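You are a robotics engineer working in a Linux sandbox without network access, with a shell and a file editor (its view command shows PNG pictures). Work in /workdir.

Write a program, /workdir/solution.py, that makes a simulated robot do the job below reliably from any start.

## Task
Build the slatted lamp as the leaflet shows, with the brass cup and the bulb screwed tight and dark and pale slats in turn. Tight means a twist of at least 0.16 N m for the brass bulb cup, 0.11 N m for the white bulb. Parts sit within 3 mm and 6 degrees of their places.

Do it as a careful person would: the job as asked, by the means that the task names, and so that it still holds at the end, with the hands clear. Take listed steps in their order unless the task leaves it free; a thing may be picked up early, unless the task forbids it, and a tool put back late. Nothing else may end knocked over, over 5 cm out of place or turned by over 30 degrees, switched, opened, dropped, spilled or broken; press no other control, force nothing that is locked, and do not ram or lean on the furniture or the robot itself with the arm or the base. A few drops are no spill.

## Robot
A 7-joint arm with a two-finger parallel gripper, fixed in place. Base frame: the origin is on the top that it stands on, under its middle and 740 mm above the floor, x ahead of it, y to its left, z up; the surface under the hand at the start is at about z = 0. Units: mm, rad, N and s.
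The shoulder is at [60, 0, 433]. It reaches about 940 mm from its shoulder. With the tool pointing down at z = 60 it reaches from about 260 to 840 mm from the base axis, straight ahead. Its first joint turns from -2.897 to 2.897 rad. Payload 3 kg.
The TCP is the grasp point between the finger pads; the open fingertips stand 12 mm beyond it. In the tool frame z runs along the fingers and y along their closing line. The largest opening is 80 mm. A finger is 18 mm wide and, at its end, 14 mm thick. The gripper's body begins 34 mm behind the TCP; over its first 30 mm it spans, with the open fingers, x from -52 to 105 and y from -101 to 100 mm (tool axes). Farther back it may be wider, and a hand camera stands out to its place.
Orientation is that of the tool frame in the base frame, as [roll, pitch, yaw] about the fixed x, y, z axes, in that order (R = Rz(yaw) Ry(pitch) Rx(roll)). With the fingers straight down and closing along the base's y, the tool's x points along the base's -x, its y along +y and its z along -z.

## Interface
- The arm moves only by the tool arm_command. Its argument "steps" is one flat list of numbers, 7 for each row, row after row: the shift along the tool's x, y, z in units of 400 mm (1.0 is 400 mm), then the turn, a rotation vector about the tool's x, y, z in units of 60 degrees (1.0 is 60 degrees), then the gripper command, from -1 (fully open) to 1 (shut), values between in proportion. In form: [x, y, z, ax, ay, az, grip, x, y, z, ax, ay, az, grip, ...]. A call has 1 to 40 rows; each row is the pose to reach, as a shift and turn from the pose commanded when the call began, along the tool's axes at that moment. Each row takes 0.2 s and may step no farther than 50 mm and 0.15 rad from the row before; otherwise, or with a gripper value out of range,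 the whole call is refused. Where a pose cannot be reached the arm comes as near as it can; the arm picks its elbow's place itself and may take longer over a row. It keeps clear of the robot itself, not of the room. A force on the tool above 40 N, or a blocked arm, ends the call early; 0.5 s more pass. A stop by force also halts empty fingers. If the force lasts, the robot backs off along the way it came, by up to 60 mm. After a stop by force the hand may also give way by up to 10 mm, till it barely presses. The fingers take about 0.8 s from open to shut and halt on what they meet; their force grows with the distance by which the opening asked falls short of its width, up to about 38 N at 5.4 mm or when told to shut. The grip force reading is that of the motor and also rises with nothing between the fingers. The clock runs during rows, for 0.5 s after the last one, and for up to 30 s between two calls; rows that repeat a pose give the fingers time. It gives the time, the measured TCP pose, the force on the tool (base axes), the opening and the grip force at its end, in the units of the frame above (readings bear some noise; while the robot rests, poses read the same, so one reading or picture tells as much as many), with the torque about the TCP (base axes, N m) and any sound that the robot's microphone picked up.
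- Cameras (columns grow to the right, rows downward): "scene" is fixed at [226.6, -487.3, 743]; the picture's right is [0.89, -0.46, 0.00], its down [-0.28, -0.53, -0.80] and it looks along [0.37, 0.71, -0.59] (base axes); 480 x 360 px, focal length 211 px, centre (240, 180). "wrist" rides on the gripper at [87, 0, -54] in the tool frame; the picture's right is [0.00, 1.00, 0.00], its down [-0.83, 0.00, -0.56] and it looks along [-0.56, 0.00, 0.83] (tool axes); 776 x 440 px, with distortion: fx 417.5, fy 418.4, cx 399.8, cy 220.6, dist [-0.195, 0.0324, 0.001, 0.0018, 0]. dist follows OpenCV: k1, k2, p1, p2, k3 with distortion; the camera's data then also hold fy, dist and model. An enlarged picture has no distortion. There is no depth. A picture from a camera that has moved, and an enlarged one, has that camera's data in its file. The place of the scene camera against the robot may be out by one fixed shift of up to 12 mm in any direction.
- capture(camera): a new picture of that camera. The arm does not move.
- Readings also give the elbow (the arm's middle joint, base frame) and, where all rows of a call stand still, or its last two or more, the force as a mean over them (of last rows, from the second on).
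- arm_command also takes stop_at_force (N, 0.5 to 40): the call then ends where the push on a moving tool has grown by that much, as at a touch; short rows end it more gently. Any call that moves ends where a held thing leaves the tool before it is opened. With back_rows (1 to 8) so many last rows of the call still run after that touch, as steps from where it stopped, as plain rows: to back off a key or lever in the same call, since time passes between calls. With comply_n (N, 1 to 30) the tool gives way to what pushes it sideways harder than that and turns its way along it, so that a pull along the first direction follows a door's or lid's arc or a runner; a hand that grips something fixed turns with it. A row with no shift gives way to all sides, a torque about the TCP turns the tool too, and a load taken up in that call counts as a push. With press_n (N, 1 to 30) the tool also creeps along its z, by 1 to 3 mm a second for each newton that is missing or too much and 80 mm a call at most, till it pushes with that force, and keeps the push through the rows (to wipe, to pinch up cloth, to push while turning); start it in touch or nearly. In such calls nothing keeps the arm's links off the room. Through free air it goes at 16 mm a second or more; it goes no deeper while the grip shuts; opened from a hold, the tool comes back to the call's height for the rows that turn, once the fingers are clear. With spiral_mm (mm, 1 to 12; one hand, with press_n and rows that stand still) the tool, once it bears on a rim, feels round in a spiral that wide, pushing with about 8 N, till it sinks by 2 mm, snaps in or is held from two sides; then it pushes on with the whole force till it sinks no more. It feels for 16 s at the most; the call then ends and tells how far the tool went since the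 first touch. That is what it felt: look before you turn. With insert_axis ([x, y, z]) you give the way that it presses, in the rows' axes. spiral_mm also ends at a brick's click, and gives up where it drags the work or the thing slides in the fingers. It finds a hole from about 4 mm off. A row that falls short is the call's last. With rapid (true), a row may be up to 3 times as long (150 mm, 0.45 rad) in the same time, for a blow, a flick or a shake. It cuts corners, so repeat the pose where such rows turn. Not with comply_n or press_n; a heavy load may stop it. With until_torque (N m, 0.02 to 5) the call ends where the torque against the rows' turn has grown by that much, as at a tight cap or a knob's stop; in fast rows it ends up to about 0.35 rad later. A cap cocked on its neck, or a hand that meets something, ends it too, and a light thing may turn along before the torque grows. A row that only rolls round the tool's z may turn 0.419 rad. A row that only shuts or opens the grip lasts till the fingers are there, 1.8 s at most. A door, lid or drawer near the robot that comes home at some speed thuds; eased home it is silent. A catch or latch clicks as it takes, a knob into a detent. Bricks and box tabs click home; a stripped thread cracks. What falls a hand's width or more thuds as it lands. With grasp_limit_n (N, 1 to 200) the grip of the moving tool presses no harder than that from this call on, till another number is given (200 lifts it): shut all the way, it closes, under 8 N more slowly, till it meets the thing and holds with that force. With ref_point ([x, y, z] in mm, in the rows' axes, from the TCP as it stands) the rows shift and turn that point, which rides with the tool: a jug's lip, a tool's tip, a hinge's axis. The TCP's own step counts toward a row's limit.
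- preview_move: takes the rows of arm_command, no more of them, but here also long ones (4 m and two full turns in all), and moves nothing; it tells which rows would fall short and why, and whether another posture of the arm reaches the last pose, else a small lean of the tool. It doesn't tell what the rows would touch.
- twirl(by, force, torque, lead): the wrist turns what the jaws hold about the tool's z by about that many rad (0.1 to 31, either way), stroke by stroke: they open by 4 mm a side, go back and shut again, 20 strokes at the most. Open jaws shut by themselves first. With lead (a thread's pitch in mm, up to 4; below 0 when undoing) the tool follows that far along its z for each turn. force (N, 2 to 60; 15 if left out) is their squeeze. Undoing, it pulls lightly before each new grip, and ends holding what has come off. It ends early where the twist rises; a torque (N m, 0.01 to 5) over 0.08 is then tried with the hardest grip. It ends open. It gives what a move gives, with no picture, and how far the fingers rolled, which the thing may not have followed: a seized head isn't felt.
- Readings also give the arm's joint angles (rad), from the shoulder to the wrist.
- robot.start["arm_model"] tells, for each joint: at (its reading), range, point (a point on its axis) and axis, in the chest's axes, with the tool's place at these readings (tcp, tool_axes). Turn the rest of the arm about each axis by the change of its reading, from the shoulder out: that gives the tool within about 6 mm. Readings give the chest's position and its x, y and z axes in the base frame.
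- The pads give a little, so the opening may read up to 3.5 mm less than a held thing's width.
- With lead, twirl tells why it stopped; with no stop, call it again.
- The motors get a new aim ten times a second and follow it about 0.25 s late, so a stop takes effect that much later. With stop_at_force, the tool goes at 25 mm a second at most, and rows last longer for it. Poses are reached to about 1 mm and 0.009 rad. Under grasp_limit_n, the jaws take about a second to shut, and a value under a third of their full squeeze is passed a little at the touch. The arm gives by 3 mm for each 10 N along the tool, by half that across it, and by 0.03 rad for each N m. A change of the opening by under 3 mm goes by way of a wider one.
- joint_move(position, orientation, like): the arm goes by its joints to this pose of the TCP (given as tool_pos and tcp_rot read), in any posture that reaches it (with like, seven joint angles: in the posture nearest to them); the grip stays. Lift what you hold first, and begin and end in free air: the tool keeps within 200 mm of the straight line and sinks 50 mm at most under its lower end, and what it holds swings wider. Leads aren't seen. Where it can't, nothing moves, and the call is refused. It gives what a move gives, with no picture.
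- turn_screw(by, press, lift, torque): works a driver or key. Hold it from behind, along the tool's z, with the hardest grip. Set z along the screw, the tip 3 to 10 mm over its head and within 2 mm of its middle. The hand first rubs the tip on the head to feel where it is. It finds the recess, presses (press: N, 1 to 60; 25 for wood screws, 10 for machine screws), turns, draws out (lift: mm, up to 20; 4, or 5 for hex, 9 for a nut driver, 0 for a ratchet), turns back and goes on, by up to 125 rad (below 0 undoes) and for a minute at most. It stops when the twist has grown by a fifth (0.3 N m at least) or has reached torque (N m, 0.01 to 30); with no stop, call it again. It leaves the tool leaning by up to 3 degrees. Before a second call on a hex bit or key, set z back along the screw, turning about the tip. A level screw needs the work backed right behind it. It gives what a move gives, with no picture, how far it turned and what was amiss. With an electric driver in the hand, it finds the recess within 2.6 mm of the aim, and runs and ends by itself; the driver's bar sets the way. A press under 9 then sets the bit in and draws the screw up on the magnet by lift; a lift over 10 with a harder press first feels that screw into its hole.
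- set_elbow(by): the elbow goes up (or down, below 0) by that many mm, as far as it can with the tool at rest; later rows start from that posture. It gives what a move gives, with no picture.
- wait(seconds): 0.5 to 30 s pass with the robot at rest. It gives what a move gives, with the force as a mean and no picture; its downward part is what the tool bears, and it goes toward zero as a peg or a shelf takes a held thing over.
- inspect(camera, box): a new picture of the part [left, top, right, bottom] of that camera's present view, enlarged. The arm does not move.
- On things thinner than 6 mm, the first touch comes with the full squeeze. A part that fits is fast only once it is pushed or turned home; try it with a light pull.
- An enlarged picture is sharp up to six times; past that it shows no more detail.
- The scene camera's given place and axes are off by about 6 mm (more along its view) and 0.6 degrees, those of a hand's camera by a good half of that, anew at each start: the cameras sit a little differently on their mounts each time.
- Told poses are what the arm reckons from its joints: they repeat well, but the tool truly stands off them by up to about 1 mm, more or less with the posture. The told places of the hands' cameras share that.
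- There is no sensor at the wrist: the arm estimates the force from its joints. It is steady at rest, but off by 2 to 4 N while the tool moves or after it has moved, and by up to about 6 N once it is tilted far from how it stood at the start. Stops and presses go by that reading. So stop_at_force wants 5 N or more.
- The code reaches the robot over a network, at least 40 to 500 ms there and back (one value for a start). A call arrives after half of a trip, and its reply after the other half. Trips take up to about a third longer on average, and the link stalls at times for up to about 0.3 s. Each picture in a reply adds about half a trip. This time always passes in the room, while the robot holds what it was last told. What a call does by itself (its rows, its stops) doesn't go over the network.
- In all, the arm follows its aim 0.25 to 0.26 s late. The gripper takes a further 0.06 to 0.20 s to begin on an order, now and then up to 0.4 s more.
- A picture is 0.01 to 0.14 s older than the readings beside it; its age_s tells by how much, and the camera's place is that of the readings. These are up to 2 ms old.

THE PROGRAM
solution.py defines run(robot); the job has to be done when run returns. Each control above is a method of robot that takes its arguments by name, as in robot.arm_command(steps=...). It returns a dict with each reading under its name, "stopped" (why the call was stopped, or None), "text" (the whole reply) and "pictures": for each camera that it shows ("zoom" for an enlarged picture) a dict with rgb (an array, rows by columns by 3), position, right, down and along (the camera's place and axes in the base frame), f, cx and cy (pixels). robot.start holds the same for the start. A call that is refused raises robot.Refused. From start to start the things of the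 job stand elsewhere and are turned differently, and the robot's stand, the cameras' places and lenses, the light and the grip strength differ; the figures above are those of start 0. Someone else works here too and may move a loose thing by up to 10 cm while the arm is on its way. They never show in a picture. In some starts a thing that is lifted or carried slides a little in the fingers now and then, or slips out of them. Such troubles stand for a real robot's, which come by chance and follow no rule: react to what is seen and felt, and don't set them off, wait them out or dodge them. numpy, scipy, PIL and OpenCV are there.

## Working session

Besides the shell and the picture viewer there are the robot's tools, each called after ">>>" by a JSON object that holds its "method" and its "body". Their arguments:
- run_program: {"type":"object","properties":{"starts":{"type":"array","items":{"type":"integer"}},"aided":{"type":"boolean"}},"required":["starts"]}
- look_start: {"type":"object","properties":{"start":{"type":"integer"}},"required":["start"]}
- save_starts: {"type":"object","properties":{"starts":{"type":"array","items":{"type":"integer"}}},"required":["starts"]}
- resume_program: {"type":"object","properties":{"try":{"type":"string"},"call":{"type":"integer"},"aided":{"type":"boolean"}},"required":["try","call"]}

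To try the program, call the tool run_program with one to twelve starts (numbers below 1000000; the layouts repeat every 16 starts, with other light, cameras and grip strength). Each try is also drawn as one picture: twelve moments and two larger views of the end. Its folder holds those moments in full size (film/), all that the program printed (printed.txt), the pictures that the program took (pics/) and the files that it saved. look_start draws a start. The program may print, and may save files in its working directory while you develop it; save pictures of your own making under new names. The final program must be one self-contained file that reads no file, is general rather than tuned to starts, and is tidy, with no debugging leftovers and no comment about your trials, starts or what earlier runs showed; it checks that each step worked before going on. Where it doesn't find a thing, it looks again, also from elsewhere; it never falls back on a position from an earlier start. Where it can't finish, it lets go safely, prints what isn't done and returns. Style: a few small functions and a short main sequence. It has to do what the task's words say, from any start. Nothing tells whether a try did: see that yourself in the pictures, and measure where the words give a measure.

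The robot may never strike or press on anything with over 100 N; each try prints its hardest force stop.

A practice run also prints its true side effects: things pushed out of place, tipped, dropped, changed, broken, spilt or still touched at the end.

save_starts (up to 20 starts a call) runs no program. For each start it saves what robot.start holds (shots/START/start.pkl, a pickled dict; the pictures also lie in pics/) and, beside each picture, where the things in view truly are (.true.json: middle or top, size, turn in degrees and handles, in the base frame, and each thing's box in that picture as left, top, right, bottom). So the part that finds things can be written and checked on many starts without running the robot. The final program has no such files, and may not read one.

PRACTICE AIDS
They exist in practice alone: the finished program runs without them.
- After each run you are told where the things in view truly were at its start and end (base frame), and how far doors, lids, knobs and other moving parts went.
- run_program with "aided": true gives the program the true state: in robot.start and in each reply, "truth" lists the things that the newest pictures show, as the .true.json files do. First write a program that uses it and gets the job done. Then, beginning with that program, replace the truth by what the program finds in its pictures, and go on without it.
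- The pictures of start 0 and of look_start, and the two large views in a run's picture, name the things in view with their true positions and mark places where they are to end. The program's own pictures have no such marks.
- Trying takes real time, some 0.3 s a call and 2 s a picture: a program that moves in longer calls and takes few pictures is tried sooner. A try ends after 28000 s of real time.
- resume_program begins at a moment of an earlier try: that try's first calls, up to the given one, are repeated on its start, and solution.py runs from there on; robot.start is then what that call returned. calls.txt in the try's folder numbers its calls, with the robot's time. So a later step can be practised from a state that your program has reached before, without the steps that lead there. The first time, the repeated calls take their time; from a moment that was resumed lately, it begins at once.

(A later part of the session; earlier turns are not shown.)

```bash
cd /workdir && cat src/b_vision.py
```

```text
# ---------------------------------------------------------------- seeing

# Colours against the mat's, as log(red / green), log(green / blue) and log(green): their means and spreads.
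COLOURS = {
    'mat': ((0, 0, 0), (.06, .06, .45)),
    'oak': ((.34, .43, .25), (.06, .12, .35)),
    'walnut': ((.5, .55, -.7), (.14, .3, .45)),
    'maple': ((.19, .18, .4), (.06, .1, .4)),
    'red': ((1, .6, -.7), (.3, .35, .5)),
    'cherry': ((.6, .62, -.25), (.1, .25, .35)),
    'birch': ((.3, .25, .42), (.06, .1, .35)),
    'brass': ((.28, 1.35, -.3), (.1, .45, .45)),
    'wooden': ((.27, .35, 0), (.14, .25, .6)),
    'white': ((.09, -.04, .65), (.05, .05, .4)),
}
STEP = .5   # pixels between the readings across an edge


class View:
    """A picture of the wrist camera, as maps of colour and of edges."""

    def __init__(self, picture, hand, correction):
        self.hand, self.told = hand, shift(*picture['position'])
        self.told[:3, :3] = Rotation.from_matrix(np.transpose([picture[k] for k in ('right', 'down', 'along')])).as_matrix()
        self.camera, self.lens = self.told @ correction, np.array(picture['dist'][:4])
        self.focal, self.middle = np.array([picture['f'], picture['fy']]), np.array([picture['cx'], picture['cy']]) - .5
        rgb = cv2.GaussianBlur(picture['rgb'].astype(np.float32), (0, 0), .8)
        self.colour = np.log(rgb + 8) @ np.float32([[1, 0, 0], [-1, 1, 1], [0, -1, 0]])
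        self.mat = np.median(self.colour[self.colour[..., 0] <= np.percentile(self.colour[..., 0], 30)], 0)
        tones = rgb @ np.float32([[.33, 1, 0], [.33, -1, .8], [.33, 0, -.8]])
        slope = (cv2.Scharr(tones, -1, 1, 0) + 1j * cv2.Scharr(tones, -1, 0, 1)) / 32
        doubled = np.sum(slope ** 2, 2) / (cv2.GaussianBlur(tones[..., 0], (0, 0), 3) + 20) ** 2
        # The strength of the edge at each pixel, along twice its normal's angle.
        self.edges = np.dstack([doubled.real, doubled.imag]) / np.sqrt(np.abs(doubled) + 1e-9)[..., None]
        self.broad = cv2.GaussianBlur(self.edges / (norm(self.edges, axis=2, keepdims=True) + .04), (0, 0), 1.8)
        self.shades = {}

    def shade(self, name):
        """How much each pixel looks like that colour, from 0 to 1."""
        if name not in self.shades:
            own, mat = (np.exp(-np.sum(((self.colour - self.mat - mean) / spread) ** 2, 2) / 2)
                        for mean, spread in np.float32([COLOURS[name], COLOURS['mat']]))
            self.shades[name] = own / (own + mat + .03)
        return self.shades[name]

    @property
    def eye(self):
        return self.camera[:3, 3]

    def pixels(self, points):
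        local = (points - self.eye) @ self.camera[:3, :3]
        x, y = np.moveaxis(np.clip(local[..., :2] / np.maximum(local[..., 2:], 1e-3), -3, 3), -1, 0)
        (k1, k2, p1, p2), r2 = self.lens, x * x + y * y
        scale = 1 + k1 * r2 + k2 * r2 * r2
        bent = [x * scale + 2 * p1 * x * y + p2 * (r2 + 2 * x * x), y * scale + 2 * p2 * x * y + p1 * (r2 + 2 * y * y)]
        return np.stack(bent, -1) * self.focal + self.middle

    def rays(self, pixels):
        flat = cv2.undistortPoints((pixels.reshape(-1, 1, 2) - self.middle) / self.focal, np.eye(3), self.lens)
        return (np.insert(flat[:, 0], 2, 1, 1) @ self.camera[:3, :3].T).reshape(*pixels.shape[:-1], 3)

    def shows(self, pixels):
        return ((pixels > 3) & (pixels < np.array(self.colour.shape[1::-1]) - 4)).all(-1)

    def sees(self, points, others=()):
        seen = self.shows(self.pixels(points))
        for other in [*self.hand, *others]:
            seen[seen] = ~other.hides(points[seen], self.eye, .7)
        return seen

    def read(self, image, pixels):
        x, y = np.moveaxis(np.clip(pixels + .5, 0, np.array(image.shape[1::-1]) - 1).astype(int), -1, 0)
        return image[y, x]

    def across(self, middles, directions):
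        """For bits of edge: their pixels, their unit normals and their lengths in the picture."""
        start, end = self.pixels(middles - directions / 2), self.pixels(middles + directions / 2)
        length = norm(end - start, axis=1) + 1e-6
        return (start + end) / 2, (end - start)[:, ::-1] * [1, -1] / length[:, None], length

    def trace(self, part, others, reach):
        """Follows the visible contours of part and looks for edges up to reach pixels to either side.

        For each bit of contour: how far it moves across itself as the part shifts, turns about its centre
        or looks fatter; its length; and how strong an edge lies at each step across it.
        """
        outline, crease = contours(part.edges, apply(inv(part.pose), self.eye[None])[0])
        bits = part.edges[outline | crease] @ part.pose[:3, :3].T
        middles = bits[:, 0] + part.pose[:3, 3]
        seen = self.sees(middles, others) & ~part.hides(middles, self.eye, -.5)
        if not seen.any():
            return np.zeros((0, 7)), np.zeros(0), np.zeros((0, 2 * int(reach / STEP) + 1))
        bits, middles, outline = bits[seen], middles[seen], outline[outline | crease][seen]
        pixels, normals, lengths = self.across(middles, bits[:, 1])
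        self.last = middles  # DEV
        moved = self.pixels(middles[:, None] + .1 * np.eye(3)) - self.pixels(middles)[:, None]
        shifts = np.einsum('nij,nj->ni', moved, normals) / .1
        fatter = outline * np.sign(np.sum(shifts * (bits[:, 2] + bits[:, 3]), 1))
        steps = np.arange(-int(reach / STEP) - 1, int(reach / STEP) + 2) * STEP
        line = (pixels[:, None] + steps[:, None] * normals[:, None]).astype(np.float32)
        found = cv2.remap(self.edges, line, None, cv2.INTER_CUBIC)
        strength = np.einsum('nsk,nk->ns', found, doubled(normals))
        strength = np.maximum(strength - np.abs(np.einsum('nsk,nk->ns', found, doubled(normals)[:, ::-1] * [1, -1])), 0)
        middle = strength[:, 1:-1]
        peaks = np.where((middle > strength[:, :-2]) & (middle >= strength[:, 2:]), middle / (middle + .025), 0)
        return np.column_stack([shifts, np.cross(middles - part.centre, shifts), fatter]), lengths, peaks


def doubled(normals):
    x, y = normals.T
    return np.column_stack([x * x - y * y, 2 * x * y])


def fit(parts, views, others, spread, frame=None):
    """Moves the parts as one onto the edges in the views.

    spread gives the likely shifts and turns in the frame, which is the first part's own if left out.
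    Returns the share of the contours that lies on an edge, and the covariance of the shift.
    """
    if not views:
        return 0, None
    frame = parts[0].pose @ shift(*parts[0].middle) if frame is None else frame
    pivot, spread = frame[:3, 3], np.array([*spread, .5])
    basis = (block_diag(frame[:3, :3], frame[:3, :3], 1) * spread)[:, spread > 0]
    poses, state, dice = [part.pose for part in parts], np.zeros(basis.shape[1]), np.random.default_rng(0)
    for reach, scatter in ((40, (1, .4, .15)), (8, ())):
        traces = []
        for view in views:
            for part in parts:
                moves, lengths, peaks = view.trace(part, [other for other in others if other is not part], reach)
                moves[:, 3:6] += np.cross(part.centre - pivot, moves[:, :3])
                traces.append((moves @ basis, lengths / 30, peaks))
        moves, weights, peaks = (np.concatenate(column) for column in zip(*traces))
        if weights.sum() < 1:
            return 0, None
        steps, traced = (np.arange(peaks.shape[1]) - peaks.shape[1] // 2) * STEP, np.append(state[:-1], 0)
        for size in scatter:
            blur = np.clip(size * np.sqrt(np.mean(moves ** 2)) / 3, 1, 3) / STEP
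            ridges = np.pad(gaussian_filter1d(peaks, blur, mode='constant') * blur * 2.5, ((0, 0), (1, 1)))
            trials = state + np.vstack([state * 0, dice.normal(0, size, (1500, len(state)))])
            index = np.clip(np.rint(((trials - traced) @ moves.T + reach) / STEP) + 1, 0, ridges.shape[1] - 1)
            gains = np.minimum(ridges, 1)[np.arange(len(moves)), index.astype(int)] @ weights
            state = trials[np.argmax(4 * gains - np.sum(trials ** 2, 1) / 2)]
        for blur in (2, 1.5, 1.2, 1, 1, .8, .8, .8):
            pull = peaks ** 2 * np.exp(-((steps - (moves @ (state - traced))[:, None]) / blur) ** 2 / 2)
            trust = 6 * weights * pull.sum(1) / (pull.sum(1) + .15)
            aim = pull @ steps / (pull.sum(1) + 1e-9) + moves @ traced
            normal = moves.T * trust @ moves + np.eye(len(state))
            state = np.linalg.solve(normal, moves.T @ (trust * aim))
        change = basis @ state
        for part, pose in zip(parts, poses):
            part.pose = shift(*pivot + change[:3]) @ turn(*change[3:6]) @ shift(*-pivot) @ pose
    close = np.abs(steps - (moves @ (state - traced))[:, None]) < 1.3
    fit.last = moves, weights, peaks, state  # DEV
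    return weights @ np.minimum(2 * (peaks * close).max(1), 1) / weights.sum(), (basis @ inv(normal) @ basis.T)[:3, :3]


def calibrate(parts, views, others, correction):
    """Refines how the camera sits off its told place, such that all views agree on where the parts stand."""
    offset = np.append(correction[:3, 3], rotvec(correction))
    for spread in (5, 4, 3):
        sightings = []
        for view in views:
            view.camera = view.told @ shift(*offset[:3]) @ turn(*offset[3:])
            for index, part in enumerate(parts):
                pose, centre, axes = part.pose, part.centre, view.camera[:3, :3]
                match, doubt = fit([part], [view], others, [spread, spread, spread, 0, 0, .01])
                if match > .7:
                    effect = np.zeros((3, 6 + 2 * len(parts)))
                    effect[:, :6] = np.hstack([-axes, np.cross(centre - view.eye, axes.T).T])
                    effect[:2, 6 + 2 * index:8 + 2 * index] = np.eye(2)
                    weight = inv(np.linalg.cholesky(doubt + .3 ** 2 * np.eye(3)))
                    sightings.append(weight @ np.column_stack([effect, part.centre - centre]))
                part.pose = pose
        sightings, trust = np.reshape(sightings, (-1, 3, 7 + 2 * len(parts))), np.ones(len(sightings))
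        prior = np.diag(1 / np.array([3, 3, 3, .006, .006, .006, *[20] * 2 * len(parts)]))
        prior = np.column_stack([prior, -prior[:, :6] @ offset])
        for _ in range(8):
            rows = np.vstack([*(sightings * trust[:, None, None]), prior])
            change = np.linalg.lstsq(rows[:, :-1], rows[:, -1])[0]
            trust = 1 / np.sqrt(1 + np.sum((sightings @ [*change, -1]) ** 2, 1) / 2)
        offset += change[:6]
        for part, step in zip(parts, change[6:].reshape(-1, 2)):
            part.pose = shift(*step) @ part.pose
    calibrate.last = offset, len(sightings), np.median(norm(sightings @ [*change, -1], axis=1))  # DEV
    for view in views:
        view.camera = view.told @ shift(*offset[:3]) @ turn(*offset[3:])
    return shift(*offset[:3]) @ turn(*offset[3:])


# ---------------------------------------------------------------- searching

def evidence(part, poses, views):
    """How well the views bear out each pose: by edges along its contours with its colour just inside."""
    lengths = norm(part.edges[:, 1], axis=1)
    bits = part.edges[np.random.default_rng(0).choice(len(lengths), 500 if part.round else 90, p=lengths / lengths.sum())]
    total, count = np.zeros(len(poses)), np.zeros(len(poses))
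    centres = apply(poses, part.middle[None])[:, 0]
    for view in views:
        shown = np.flatnonzero(view.shows(view.pixels(apply(poses, bits[:8, 0]))).any(1))
        which, bit = np.nonzero(np.logical_or(*contours(bits, apply(inv(poses[shown]), view.eye[None])[:, 0])))
        which = shown[which]
        middles, directions = (bits[bit, :2] @ poses[which, :3, :3].transpose(0, 2, 1)).transpose(1, 0, 2)
        middles = middles + poses[which, :3, 3]
        pixels, normals, _ = view.across(middles, directions)
        edge = np.maximum(np.sum(view.read(view.broad, pixels) * doubled(normals), 1), 0)
        colour = view.read(view.shade(part.colour), view.pixels(.8 * middles + .2 * centres[which]))
        inside, size = view.shows(pixels), np.bincount(which, minlength=len(poses)) + 1e-6
        total += np.bincount(which, inside * (edge + .05) * (colour + .1), len(poses)) / size
        count += np.bincount(which, inside, len(poses)) / size
    return total / (count + 1)


def blobs(part, views, height):
    """The places at that height where the views show a patch of the part's colour and size, best first."""
    x, y = np.meshgrid(*[np.arange(-950, 950, 5.)] * 2)
    places, size = np.dstack([x, y, np.full(x.shape, height)]), np.abs(part.points[:, 1]).max() / 5
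    own, mat, count = np.zeros((3, *x.shape))
    for view in views:
        pixels = view.pixels(places)
        shown = view.shows(pixels)
        own += shown * view.read(view.shade(part.colour), pixels)
        mat += shown * view.read(view.shade('mat'), pixels)
        count += shown
    own, mat = own / (count + .3), gaussian_filter(mat / (count + .3), size + 12)
    contrast = (gaussian_filter(own, size / 2) - gaussian_filter(own, size * 1.5)) * mat
    peaks = (contrast == maximum_filter(contrast, int(size) + 3)) & (contrast > .005)
    return places[peaks][np.argsort(-contrast[peaks])]


def long_edges(part, views):
    """The ends of straight edges in space that border on the part's colour in all views, best first."""
    rays, ends = [], []
    for view in views:
        tones = (np.clip(60 * view.colour[..., 2] - 100, 0, 255), 255 * view.shade(part.colour))
        found = [cv2.createLineSegmentDetector().detect(tone.astype(np.uint8))[0] for tone in tones]
        lines = np.vstack([lines.reshape(-1, 2, 2) for lines in found if lines is not None])
        rays.append(view.rays(lines[norm(lines[:, 0] - lines[:, 1], axis=1) > 22].astype(float)))
    for (one, near), (other, far) in permutations(zip(views, rays), 2):
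        planes = np.cross(far[:, 0], far[:, 1])
        depths = planes @ (other.eye - one.eye) / (near @ planes.T + 1e-9)
        ends.append((one.eye + depths.transpose(0, 2, 1)[..., None] * near[:, None]).reshape(-1, 2, 3))
    ends = np.concatenate(ends)
    lengths = norm(ends[:, 0] - ends[:, 1], axis=1)
    ends = ends[(lengths > 30) & (lengths < 125) & ((ends[..., 2] > -4) & (ends[..., 2] < 280)).all(1)]
    points = np.linspace(ends[:, 0], ends[:, 1], 12, axis=1).reshape(-1, 3)
    directions = np.repeat(ends[:, 1] - ends[:, 0], 12, 0) / 20
    scores = 0
    for view in views:
        pixels, normals, _ = view.across(points, directions)
        edge = np.maximum(np.sum(view.read(view.broad, pixels) * doubled(normals), 1), 0)
        colour = np.maximum(*(view.read(view.shade(part.colour), pixels + side * normals) for side in (-3, 3)))
        scores = scores + (view.shows(pixels) * edge * colour).reshape(-1, 12).mean(1)
    return ends[np.argsort(-scores)]


def guesses(part, views, solids):
    """Poses in which a part may have come to lie, going by its colour or by its long edges in the views."""
    if part.round:
        yaw, pitch = grid(np.arange(15) * np.pi / 7.5, np.arange(9) * np.pi / 8)
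        spots = np.vstack([blobs(part, views, height)[:6] for height in (12, 25, 38, 52)])
        poses = shift(*spots.T)[:, None] @ turn(z=yaw) @ turn(y=pitch) @ shift(*-part.middle)
        return poses.reshape(-1, 4, 4)
    ends, frames = long_edges(part, views), []
    ends = ends[distance(ends.mean(1), solids) > 0]
    while len(ends) and len(frames) < 25:
        middle, (x, y, z) = ends[0].mean(0), ends[0, 1] - ends[0, 0]
        frames.append(shift(*middle) @ turn(z=np.arctan2(y, x)) @ turn(y=np.arctan2(np.hypot(x, y), z)))
        ends = ends[norm(apply(inv(frames[-1]), ends)[..., :2], axis=2).max(1) > 3]
    flip, roll, side, slide = grid([0, np.pi], np.arange(12) * np.pi / 6, [-4, 4], range(28, 90, 10))
    return (np.reshape(frames, (-1, 1, 4, 4)) @ turn(x=flip) @ turn(z=roll) @ shift(15, side, -slide)).reshape(-1, 4, 4)


def search(part, riders, seeds, views, others, spread, allowed):
    """The allowed pose near one of the seeds that fits the views best, as (score, pose). The riders sit on part."""
    dice, middle, found = np.random.default_rng(0), shift(*part.middle), [(0, None)]
    for size in (1, .5, 0):
        seeds = seeds[allowed(part, seeds)]
        if not len(seeds):
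            return found[0]
        scores = [evidence(part, some, views) for some in np.array_split(seeds, len(seeds) // 2000 + 1)]
        seeds = seeds[np.argsort(-np.concatenate(scores))]
        if size:
            moves = (dice.normal(0, size, (20, 6)) * spread).T
            near = seeds[:50, None] @ middle @ shift(*moves[:3]) @ turn(*moves[3:]) @ inv(middle)
            seeds = np.concatenate([seeds[:50], *near])
    group = [copy(one) for one in (part, *riders)]
    for _ in range(3):
        if len(seeds):
            group[0].pose = seeds[0]
            for rider in group[1:]:
                rider.pose = seeds[0] @ rider.seat
            fit(group, views, others + group, spread)
            match, pose = fit(group, views, others + group, np.multiply(spread, .5))[0], group[0].pose
            if allowed(part, pose[None])[0]:
                found.append((match ** 3 * evidence(part, pose[None], views)[0], pose))
            seeds = seeds[norm(apply(seeds - seeds[0], np.outer([0, 2], part.middle)), axis=2).max(1) > 8]
    return max(found, key=lambda entry: entry[0])
```

```bash
cd /workdir && cat src/c_arm.py
```

```text
# ---------------------------------------------------------------- moving

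class Mishap(Exception):
    """A step did not work out."""


def astray(part, text='is not where it was'):
    """Marks part as one to be looked for, and gives the mishap to raise."""
    part.lost = True
    return Mishap(f'the {part.name} {text}')


def climb(tool, height):
    """Waypoints straight up from tool to that height, leaning where the arm is folded or stretched too far."""
    azimuth, reach, z, side, inward, roll = to_polar(tool)
    if height < z + 25:
        return [tool]
    if reach < 335:
        inward = max(inward, min((335 - reach) / 250, .7))
    if reach > 765:
        inward = min(inward, (765 - reach) / 210)
    return [from_polar(azimuth, reach, level, side, inward, roll) for level in (z + 25, height)]


class Arm:
    """Moves the hand among known solids."""

    def __init__(self, robot):
        self.robot, self.reply, self.chain = robot, robot.start, Chain(robot.start)
        self.opening = robot.start['width']   # as asked for; zero while gripping
        self.held = self.held_width = None    # the part in the hand, and the opening on it
        self.hold = self.first_hold = None    # its pose in the tool frame: as last seen, and as taken

    @property
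    def tool(self):
        pose = shift(*self.reply['tool_pos'])
        pose[:3, :3] = Rotation.from_euler('xyz', self.reply['tcp_rot']).as_matrix()
        return pose

    def rows(self, poses):
        moves = inv(self.tool) @ poses
        grip = np.full(len(moves), np.clip(1 - self.opening / 40, -1, 1))
        return np.column_stack([moves[:, :3, 3] / 400, rotvec(moves) / (np.pi / 3), grip]).ravel().tolist()

    def command(self, poses, **options):
        self.reply = self.robot.arm_command(steps=self.rows(poses), **options)
        if self.held:
            self.held.pose = self.tool @ self.hold
            if self.reply['width'] < self.held_width - 4.5:
                part, self.held = self.held, None
                part.pose = shift(*part.centre[:2])
                raise astray(part, 'has left the fingers')

    def move(self, *waypoints, **options):
        """Goes through the waypoints; tells whether it got to the last one without a stop."""
        poses = route([self.tool, *waypoints])
        for start in range(0, len(poses), 20):
            self.command(poses[start:start + 20], **options)
            if self.reply['stopped'] or 'out of reach' in self.reply['text']:
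                return False
        return True

    def grip(self, opening):
        self.opening = opening
        self.command(self.tool[None])
        return self.reply['width']

    def reaches(self, waypoints):
        steps = self.rows(route([self.tool, *waypoints], step=130)[:40])
        return 'short' not in self.robot.preview_move(steps=steps)['text']

    def costs(self, tools, opening, solids, spared=(), load=None):
        """How awkward each tool pose is; infinite where it is out of reach or touches something.

        The fingers and the load's points (in the tool frame) may touch the spared solids and the table.
        """
        angles, joints, reached = self.chain.solve(tools)
        forearm = joints[:, 4, None] + np.linspace(0, .6, 4)[:, None] * (joints[:, 3] - joints[:, 4])[:, None]
        body, tips = apply(tools, HAND[:, :3]), fingers(opening)
        gaps = [distance(forearm, solids) - 72, body[..., 2] - HAND[:, 3],
                distance(body, [*solids, *spared]) - HAND[:, 3], distance(apply(tools, tips[:, :3]), solids) - tips[:, 3]]
        if load is not None:
            gaps += [distance(apply(tools, load), solids), apply(tools, load)[..., 2]]
        gap = np.hstack(gaps).min(1)
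        strain = 30 * np.maximum(angles[:, 3] - 2.9, 0) + 8 * np.maximum(.8 - angles[:, 3], 0)
        strain += np.maximum(np.abs(angles[:, 6] + .6) - 1.5, 0) + np.abs(angles[:, 4])
        return np.where(reached & (gap > 2), strain + (np.maximum(25 - gap, 0) / 8) ** 2, np.inf)

    def way(self, goal, solids, lowest=0):
        """Waypoints up, across at no less than the lowest height, and down to goal; None if all are blocked."""
        start, ways = self.tool, []
        for rise in (0, 50, 110, 180, 280):
            height = max(start[2, 3], goal[2, 3], lowest) + rise
            up, down = climb(start, height), climb(goal, height)[::-1]
            middle = (to_polar(up[-1]) + to_polar(down[0])) / 2
            ways.append([*up, *down, goal])
            ways.append([*up, from_polar(middle[0], 420, height, roll=middle[5]), *down, goal])
        routes = [route([start, *way], step=25) for way in ways]
        load = apply(self.hold, self.held.skin) if self.held else None
        costs = self.costs(np.concatenate(routes), self.reply['width'], solids, load=load) + .3
        totals = [part.sum() for part in np.split(costs, np.cumsum([len(poses) for poses in routes])[:-1])]
        return ways[np.argmin(totals)] if np.isfinite(min(totals)) else None

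    def travel(self, goal, solids, lowest=0, then=()):
        """Goes to goal through free air, if there is a way and the poses after it are in reach too."""
        self.raise_elbow()
        way = self.way(goal, solids, lowest)
        if way is None or not self.reaches([*way, *then]):
            return False
        if not self.move(*way):
            raise Mishap('the arm was stopped on its way')
        return True

    def raise_elbow(self):
        angles, joints, reached = self.chain.solve(self.tool[None])
        sag = joints[0, 3, 2] - self.reply['elbow'][2]
        if reached[0] and angles[0, 3] < 2.95 and sag > 15:
            self.reply = self.robot.set_elbow(by=float(sag))

    def repose(self, goal):
        """Goes to goal by the joints, ending with the elbow up; tells whether there was a way."""
        try:
            self.reply = self.robot.joint_move(
                position=goal[:3, 3].tolist(), like=self.chain.solve(goal[None])[0][0].tolist(),
                orientation=Rotation.from_matrix(goal[:3, :3]).as_euler('xyz').tolist())
        except self.robot.Refused:
            return False
        return True

    def get_ready(self):
        """Goes high over the bench. A forearm caught behind the post comes back between post and shoulder."""
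        azimuth, reach, z, _, _, roll = to_polar(self.tool)
        ready = from_polar(np.clip(azimuth, -1, 1), 360, 450)
        self.move(from_polar(azimuth, reach, max(z, 330), roll=roll))
        if not self.repose(ready) and azimuth > 1.5:
            self.move(from_polar(azimuth, 500, 400, roll=roll), from_polar(3.1, 500, 450, roll=roll))
            self.reply = self.robot.set_elbow(by=200)
            self.move(from_polar(3.1, 130, 680), from_polar(1, 130, 680))
            self.repose(ready)
```

```bash
cd /workdir && cat src/d_bench.py
```

```text
# ---------------------------------------------------------------- keeping track of things

SLIDE = (4, 4, 0, 0, 0, .03)            # how far off a thing that stands on the bench may be from a guess
TUMBLE = (3, 3, 4, .08, .08, .12)       # and one that has fallen
SETTLED = (2.5, 2.5, .3, .006, .006, .02)
SWINGS = (0, .3, -.2)                   # each sweep of a search looks from other places
FOUND = .06                             # the least score of a true find


class Bench:
    """The workplace as last seen, and the ways to look at it."""

    def __init__(self, robot):
        self.robot, self.arm, self.correction = robot, Arm(robot), shift()
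        self.parts = [Part(name) for name in ORDER]
        self.foot, *_, self.hub, self.cup, self.bulb = self.parts[:8]
        self.slats, self.finger = self.parts[8:], Part('black finger')
        self.rack, self.block, self.leaflet = Part('wooden rack'), Part('maple block'), Part('white leaflet')
        self.foot.mounted, self.foot.done, self.foot.seat = True, True, shift()

    def things(self, *but):
        things = [*self.parts, self.rack, self.block, self.leaflet]
        return [thing for thing in things if thing.pose is not None and thing not in but]

    def lamp(self):
        return [part for part in self.parts if part.mounted]

    def lamp_top(self):
        return max(part.pose[2, 3] + part.height for part in self.lamp())

    def set_lamp(self):
        foot = shift(*self.foot.pose[:2, 3])
        for part in self.lamp():
            part.pose = foot @ part.seat

    def mount(self, *parts):
        for part in parts:
            part.mounted, part.seat = True, shift(*-self.foot.pose[:2, 3]) @ part.pose

    def riders(self, part):
        return self.lamp()[1:] if part is self.foot else []

    def solids(self, *but):
        solids = ROBOT_SOLIDS + [solid for thing in self.things(self.arm.held, *but) for solid in thing.solids()]
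        if self.rack.pose is not None:
            solids.append((self.rack.pose, (-1500, MAT[1, 1] + 10, 0), (1500, 1000, 800), 0))   # the wall
        if self.leaflet.pose is not None:
            solids.append((self.leaflet.pose, (-225, 0, 0), (225, 170, 305), 0))                # its stand
        return solids

    def on_mat(self, points, margin):
        local = apply(inv(self.rack.pose), points)[..., :2]
        return ((local > MAT[0] + margin) & (local < MAT[1] - margin)).all(-1)

    def allowed(self, part, poses):
        """Which poses put part on the bench and not inside another thing."""
        axis = apply(poses, np.outer([.3, .5, .7], UP) * min(part.height, 2 * part.middle[2]))
        solids = [solid for other in self.things(part, *self.riders(part)) for solid in other.solids()]
        free = (distance(axis, solids) > 1.5).all(1)
        free &= apply(poses, part.skin[::3])[..., 2].min(1) > -7
        return free & (self.rack.pose is None or self.on_mat(axis, 5).all(1))

    # ---- taking pictures

    def view(self):
        hand = [copy(self.finger), copy(self.finger)]
        for finger, side in zip(hand, (0, np.pi)):
            finger.pose = self.arm.tool @ turn(z=side) @ shift(0, self.arm.reply['width'] / 2 + 9.5) @ turn(x=.13)
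        return View(self.robot.capture(camera='wrist')['pictures']['wrist'], hand, self.correction)

    def overview(self, swing):
        """Views of the mat from high up, on a sweep round the shoulder and back."""
        stations = [(azimuth, 1.35) for azimuth in (-1.6, -.9, -.2, .5, 1.2)]
        stations += [(azimuth, -1.35) for azimuth in (1.6, 1, .3, -.4)]
        views = [self.view() for azimuth, roll in stations
                 if self.arm.travel(from_polar(azimuth + swing, 350, 450, roll=roll), self.solids(), 420)]
        return [view for view in views if view.mat[0] < min(view.mat[0] for view in views) + .05]

    def look_round(self, spot, height=15):
        """Views of a spot from nearby, from four directions as different as the room allows."""
        arm, views = self.arm, []
        yaw, lean = grid(np.arange(12) * np.pi / 6, [-.25, 0, .15, .3, .6])
        tools = shift(*spot[:2], height) @ turn(z=yaw) @ turn(y=lean) @ DOWN @ shift(126, 0, -261)
        costs, sights = arm.costs(tools, 40, self.solids()), tools[:, :3, :3] @ [-.56, 0, .83]
        while len(views) < 4 and np.isfinite(costs).any():
            rolls = np.abs([to_polar(tool)[5] - to_polar(arm.tool)[5] for tool in tools])
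            best = np.argmin(costs + .5 * rolls)
            if arm.travel(tools[best], self.solids(), tools[best, 2, 3]):
                views.append(self.view())
                costs += 12 * np.maximum(0, .7 - norm(sights - sights[best], axis=1))
            costs[best] = np.inf
        return views

    # ---- finding things

    def locate(self, part, seeds, views, spread, least=FOUND):
        """Searches the views for part near the seeds; returns the score of the find, or zero if there is none."""
        riders = self.riders(part)
        score, pose = search(part, riders, seeds.reshape(-1, 4, 4), views, self.things(part, *riders), spread, self.allowed)
        print('   locate', part.name, round(score, 3), pose is not None and (pose[:3, 3], round(np.degrees(tilt(pose @ DOWN)))))  # DEV
        if score <= least:
            return 0
        part.pose = pose
        return score

    def locate_standing(self, part, views):
        spots = blobs(part, views, part.middle[2])[:12]
        x, y, yaw = grid([-6, 0, 6], [-6, 0, 6], np.arange(6 if part is self.hub else 1) * np.pi / 24)
        return self.locate(part, shift(*spots.T[:2])[:, None] @ shift(x, y) @ turn(z=yaw), views, SLIDE)

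    def locate_fallen(self, part, views):
        """Searches for part in any attitude, and tries the best find end for end too."""
        score = len(views) > 1 and self.locate(part, guesses(part, views, self.solids(part, self.rack)), views, TUMBLE)
        if not score:
            return 0
        self.locate(part, part.pose @ shift(z=part.height + np.arange(-8, 9, 4)) @ turn(x=np.pi), views, TUMBLE, score)
        if part.kind in ('ball', 'disc', 'spool') and part.pose[2, 2] < 0:
            part.pose = part.pose @ shift(z=part.height) @ turn(x=np.pi)
        centre, axis = part.centre, part.pose[:3, 2]
        if part.round and axis[2] > .99:
            part.pose = shift(*centre) @ turn(*np.cross(axis, UP)) @ shift(*-centre) @ part.pose
        elif part.round:
            part.pose = part.pose @ turn(z=np.arctan2(part.pose[2, 1], part.pose[2, 0]))
        lowest = apply(part.pose, part.points)[:, 2].min()
        part.pose = shift(z=-lowest * (lowest < 3)) @ part.pose
        return score

    def locate_rack(self, views):
        """Finds the rack with its slats, and the block, which is fixed to the bench like the rack."""
        spots = blobs(self.rack, views, 35)
        spots = spots[distance(spots, self.solids()) > 30][:5]
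        x, y, yaw = grid(np.arange(-96, 97, 12), np.arange(-30, 31, 10), np.arange(30) * np.pi / 30)
        seeds = shift(*spots.T[:2])[:, None] @ turn(z=yaw) @ shift(x, y)
        if not self.locate(self.rack, seeds, views, (6, 6, 0, 0, 0, .05)):
            return
        pose = self.rack.pose @ turn(z=np.pi * (inv(self.rack.pose)[1, 3] > 0))
        self.rack.pose, self.block.pose = pose, pose @ shift(-420, 45)
        for slat, slot in zip(self.slats, pose @ RACK_SLOTS):
            slat.pose = slot
        darkness = []
        for slat in self.slats:
            points = apply(slat.pose, np.outer(range(50, 111, 10), UP))
            pixels = [(view, view.pixels(points[view.sees(points, self.things(slat))])) for view in views]
            darkness.append(np.mean(np.concatenate(
                [view.read(view.shade('walnut') - view.shade('maple'), some) for view, some in pixels] + [[0]])))
        for slat, slot in zip(self.slats, np.argsort(darkness)[::-1]):
            slat.pose = pose @ RACK_SLOTS[slot]
        print('   darkness', np.round(darkness, 2))  # DEV

    def survey(self):
        """Finds everything on the bench, and learns how the camera sits on the hand."""
        self.arm.get_ready()
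        views, rounds = [], self.parts[:8]
        for swing in SWINGS:
            views += self.overview(swing)
            rough = [Part(part.name, shift(*spot[:2])) for part in rounds for spot in blobs(part, views, part.middle[2])[:1]]
            self.correction = calibrate(rough, views, [], self.correction)
            for part in (self.foot, self.hub, self.rack, *rounds):
                if part.pose is None:
                    self.locate_rack(views) if part is self.rack else self.locate_standing(part, views)
            if self.rack.pose is not None and self.leaflet.pose is None:
                x, y, yaw = grid(np.arange(-760, 200, 16), np.arange(0, 220, 8), np.arange(-5, 6) / 25)
                seeds = self.rack.pose @ shift(x, y, 2) @ turn(z=yaw) @ turn(x=-np.pi / 6)
                self.locate(self.leaflet, seeds, views, (9, 3, 3, .003, .015, .02))
            missing = [thing for thing in (self.rack, *rounds, self.leaflet) if thing.pose is None]
            if not missing:
                break
        if missing and missing[0] is not self.leaflet:
            raise Mishap(f'the {missing[0].name} is nowhere to be seen')
        near = self.look_round(self.foot.centre)
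        self.correction = calibrate(rounds, views + near, self.things(), self.correction)
        fit([self.rack, self.block, *self.slats], views + near, self.things(), (2, 2, 0, 0, 0, .01))
        self.take_stock(near)

    def find(self, part):
        """Looks for part round its last place, then all over the bench; a far find is confirmed from nearby."""
        locate = self.locate_standing if part is self.foot else self.locate_fallen
        for swing in SWINGS:
            spot = part.centre
            views = self.look_round(spot, self.lamp_top() - 110 if part is self.foot else 15)
            if not locate(part, views):
                locate(part, self.overview(swing))
            elif norm((part.centre - spot)[:2]) < 110:
                part.lost = False
                self.set_lamp()
                return self.take_stock(views, part)
        raise Mishap(f'the {part.name} is nowhere to be seen')

    def take_stock(self, views, *but):
        """Checks the foot and the loose parts that the views show well, and marks those that have moved."""
        for part in self.parts:
            if (part is self.foot or not part.mounted) and part not in (self.arm.held, *but):
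                others = self.things(part)
                showing = [view for view in views if view.sees(apply(part.pose, part.skin), others).mean() > .4]
                if len(showing) > 1 and fit([copy(part)], showing, others, SETTLED)[0] < .55:
                    print(astray(part))

    # ---- looking again at what is known

    def look_at(self, part):
        """Refines the pose of a part that is about to be taken, and makes sure that it is at rest."""
        for _ in range(3):
            before, centre = part.pose, part.centre
            match = fit([part], [self.view()], self.things(), SETTLED, shift(*centre))[0]
            print('   look', part.name, round(match, 2), part.centre - centre)  # DEV
            if match < .6:
                break
            if norm(part.centre - centre) < 2:
                return self.set_lamp()
        part.pose = before
        raise astray(part)

    def look_in_hand(self, view):
        """Refines how the held part sits in the fingers; it may have slid or swung since it was taken."""
        arm, part = self.arm, self.arm.held
        part.pose, others = arm.tool @ arm.first_hold, self.things(part)
        slid, before = copy(part), part.pose
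        match = fit([part], [view], others, (.5, .1, 1, 0, .005, 0), levelled(arm.tool))[0]
        print('   hand', part.name, round(match, 2), (part.pose - before)[:3, 3] @ levelled(arm.tool)[:3, :3], np.degrees(rotvec(part.pose @ inv(before))))  # DEV
        if fit([slid], [view], others, (3, .1, 7, 0, .1, 0), levelled(arm.tool))[0] > max(match + .12, .6):
            part.pose, arm.first_hold = slid.pose, inv(arm.tool) @ slid.pose
            print('slid', part.name, round(match, 2), (part.pose - before)[:3, 3] @ levelled(arm.tool)[:3, :3], np.degrees(rotvec(part.pose @ inv(before))))  # DEV
        arm.hold = inv(arm.tool) @ part.pose

    def look_at_lamp(self, view, *group):
        """Refines the lamp's pose, then that of a group of its parts, which have play; tells how far it moved."""
        before, hub, built = self.foot.pose, self.hub, [part for part in self.parts if part.done]
        if hub.done and not any(slat.mounted for slat in self.slats):
            trials = [copy(hub) for _ in range(5)]
            for trial, swing in zip(trials, (0, 1, -1, 2, -2)):
                trial.pose = hub.pose @ turn(z=swing * np.pi / 20)
            best = max(trials, key=lambda trial: fit([trial], [view], self.things(hub), (3, 3, 0, 0, 0, .05))[0])
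            hub.pose = hub.pose @ turn(z=rotvec(inv(hub.pose) @ best.pose)[2])
        match = fit(built, [view], self.things(), (3, 3, 0, 0, 0, .02))[0]
        moved = norm((self.foot.pose - before)[:2, 3])
        print('   lamp', round(match, 2), (self.foot.pose - before)[:2, 3])  # DEV
        if match < .5 or moved > 9:
            self.foot.pose = before
            self.set_lamp()
            raise astray(self.foot)
        if group:
            centre = group[0].centre  # DEV
            match = fit(group, [view], self.things(), (.7, .7, 0, 0, 0, .02))[0]  # DEV:fit(group, [view], self.things(), (.7, .7, 0, 0, 0, .02))
            print('   base', round(match, 2), group[0].centre - centre)  # DEV
        self.mount(*built)
        self.set_lamp()
        return moved

    def height_on_lamp(self, part):
        """Tells how far a part that was put on the lamp stands above its seat; in doubt it looks from all round."""
        views, seen = [self.view()], copy(part)
        self.look_at_lamp(views[0])
        for again in (False, True):
            views, seen.pose = self.look_round(part.centre, part.centre[2]) if again else views, part.pose
            match = fit([seen], views, self.things(part), (.7, .7, 3, 0, 0, .02))[0]
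            print('   seat', part.name, round(match, 2), (inv(part.pose) @ seen.pose)[:3, 3])  # DEV
            if match > .6:
                height = (seen.pose - part.pose)[2, 3]
                part.pose = shift(z=-height) @ seen.pose
                self.mount(part)
                return height
        part.mounted, part.pose = False, shift(*part.centre[:2])
        raise astray(part, 'is not on the lamp')
```

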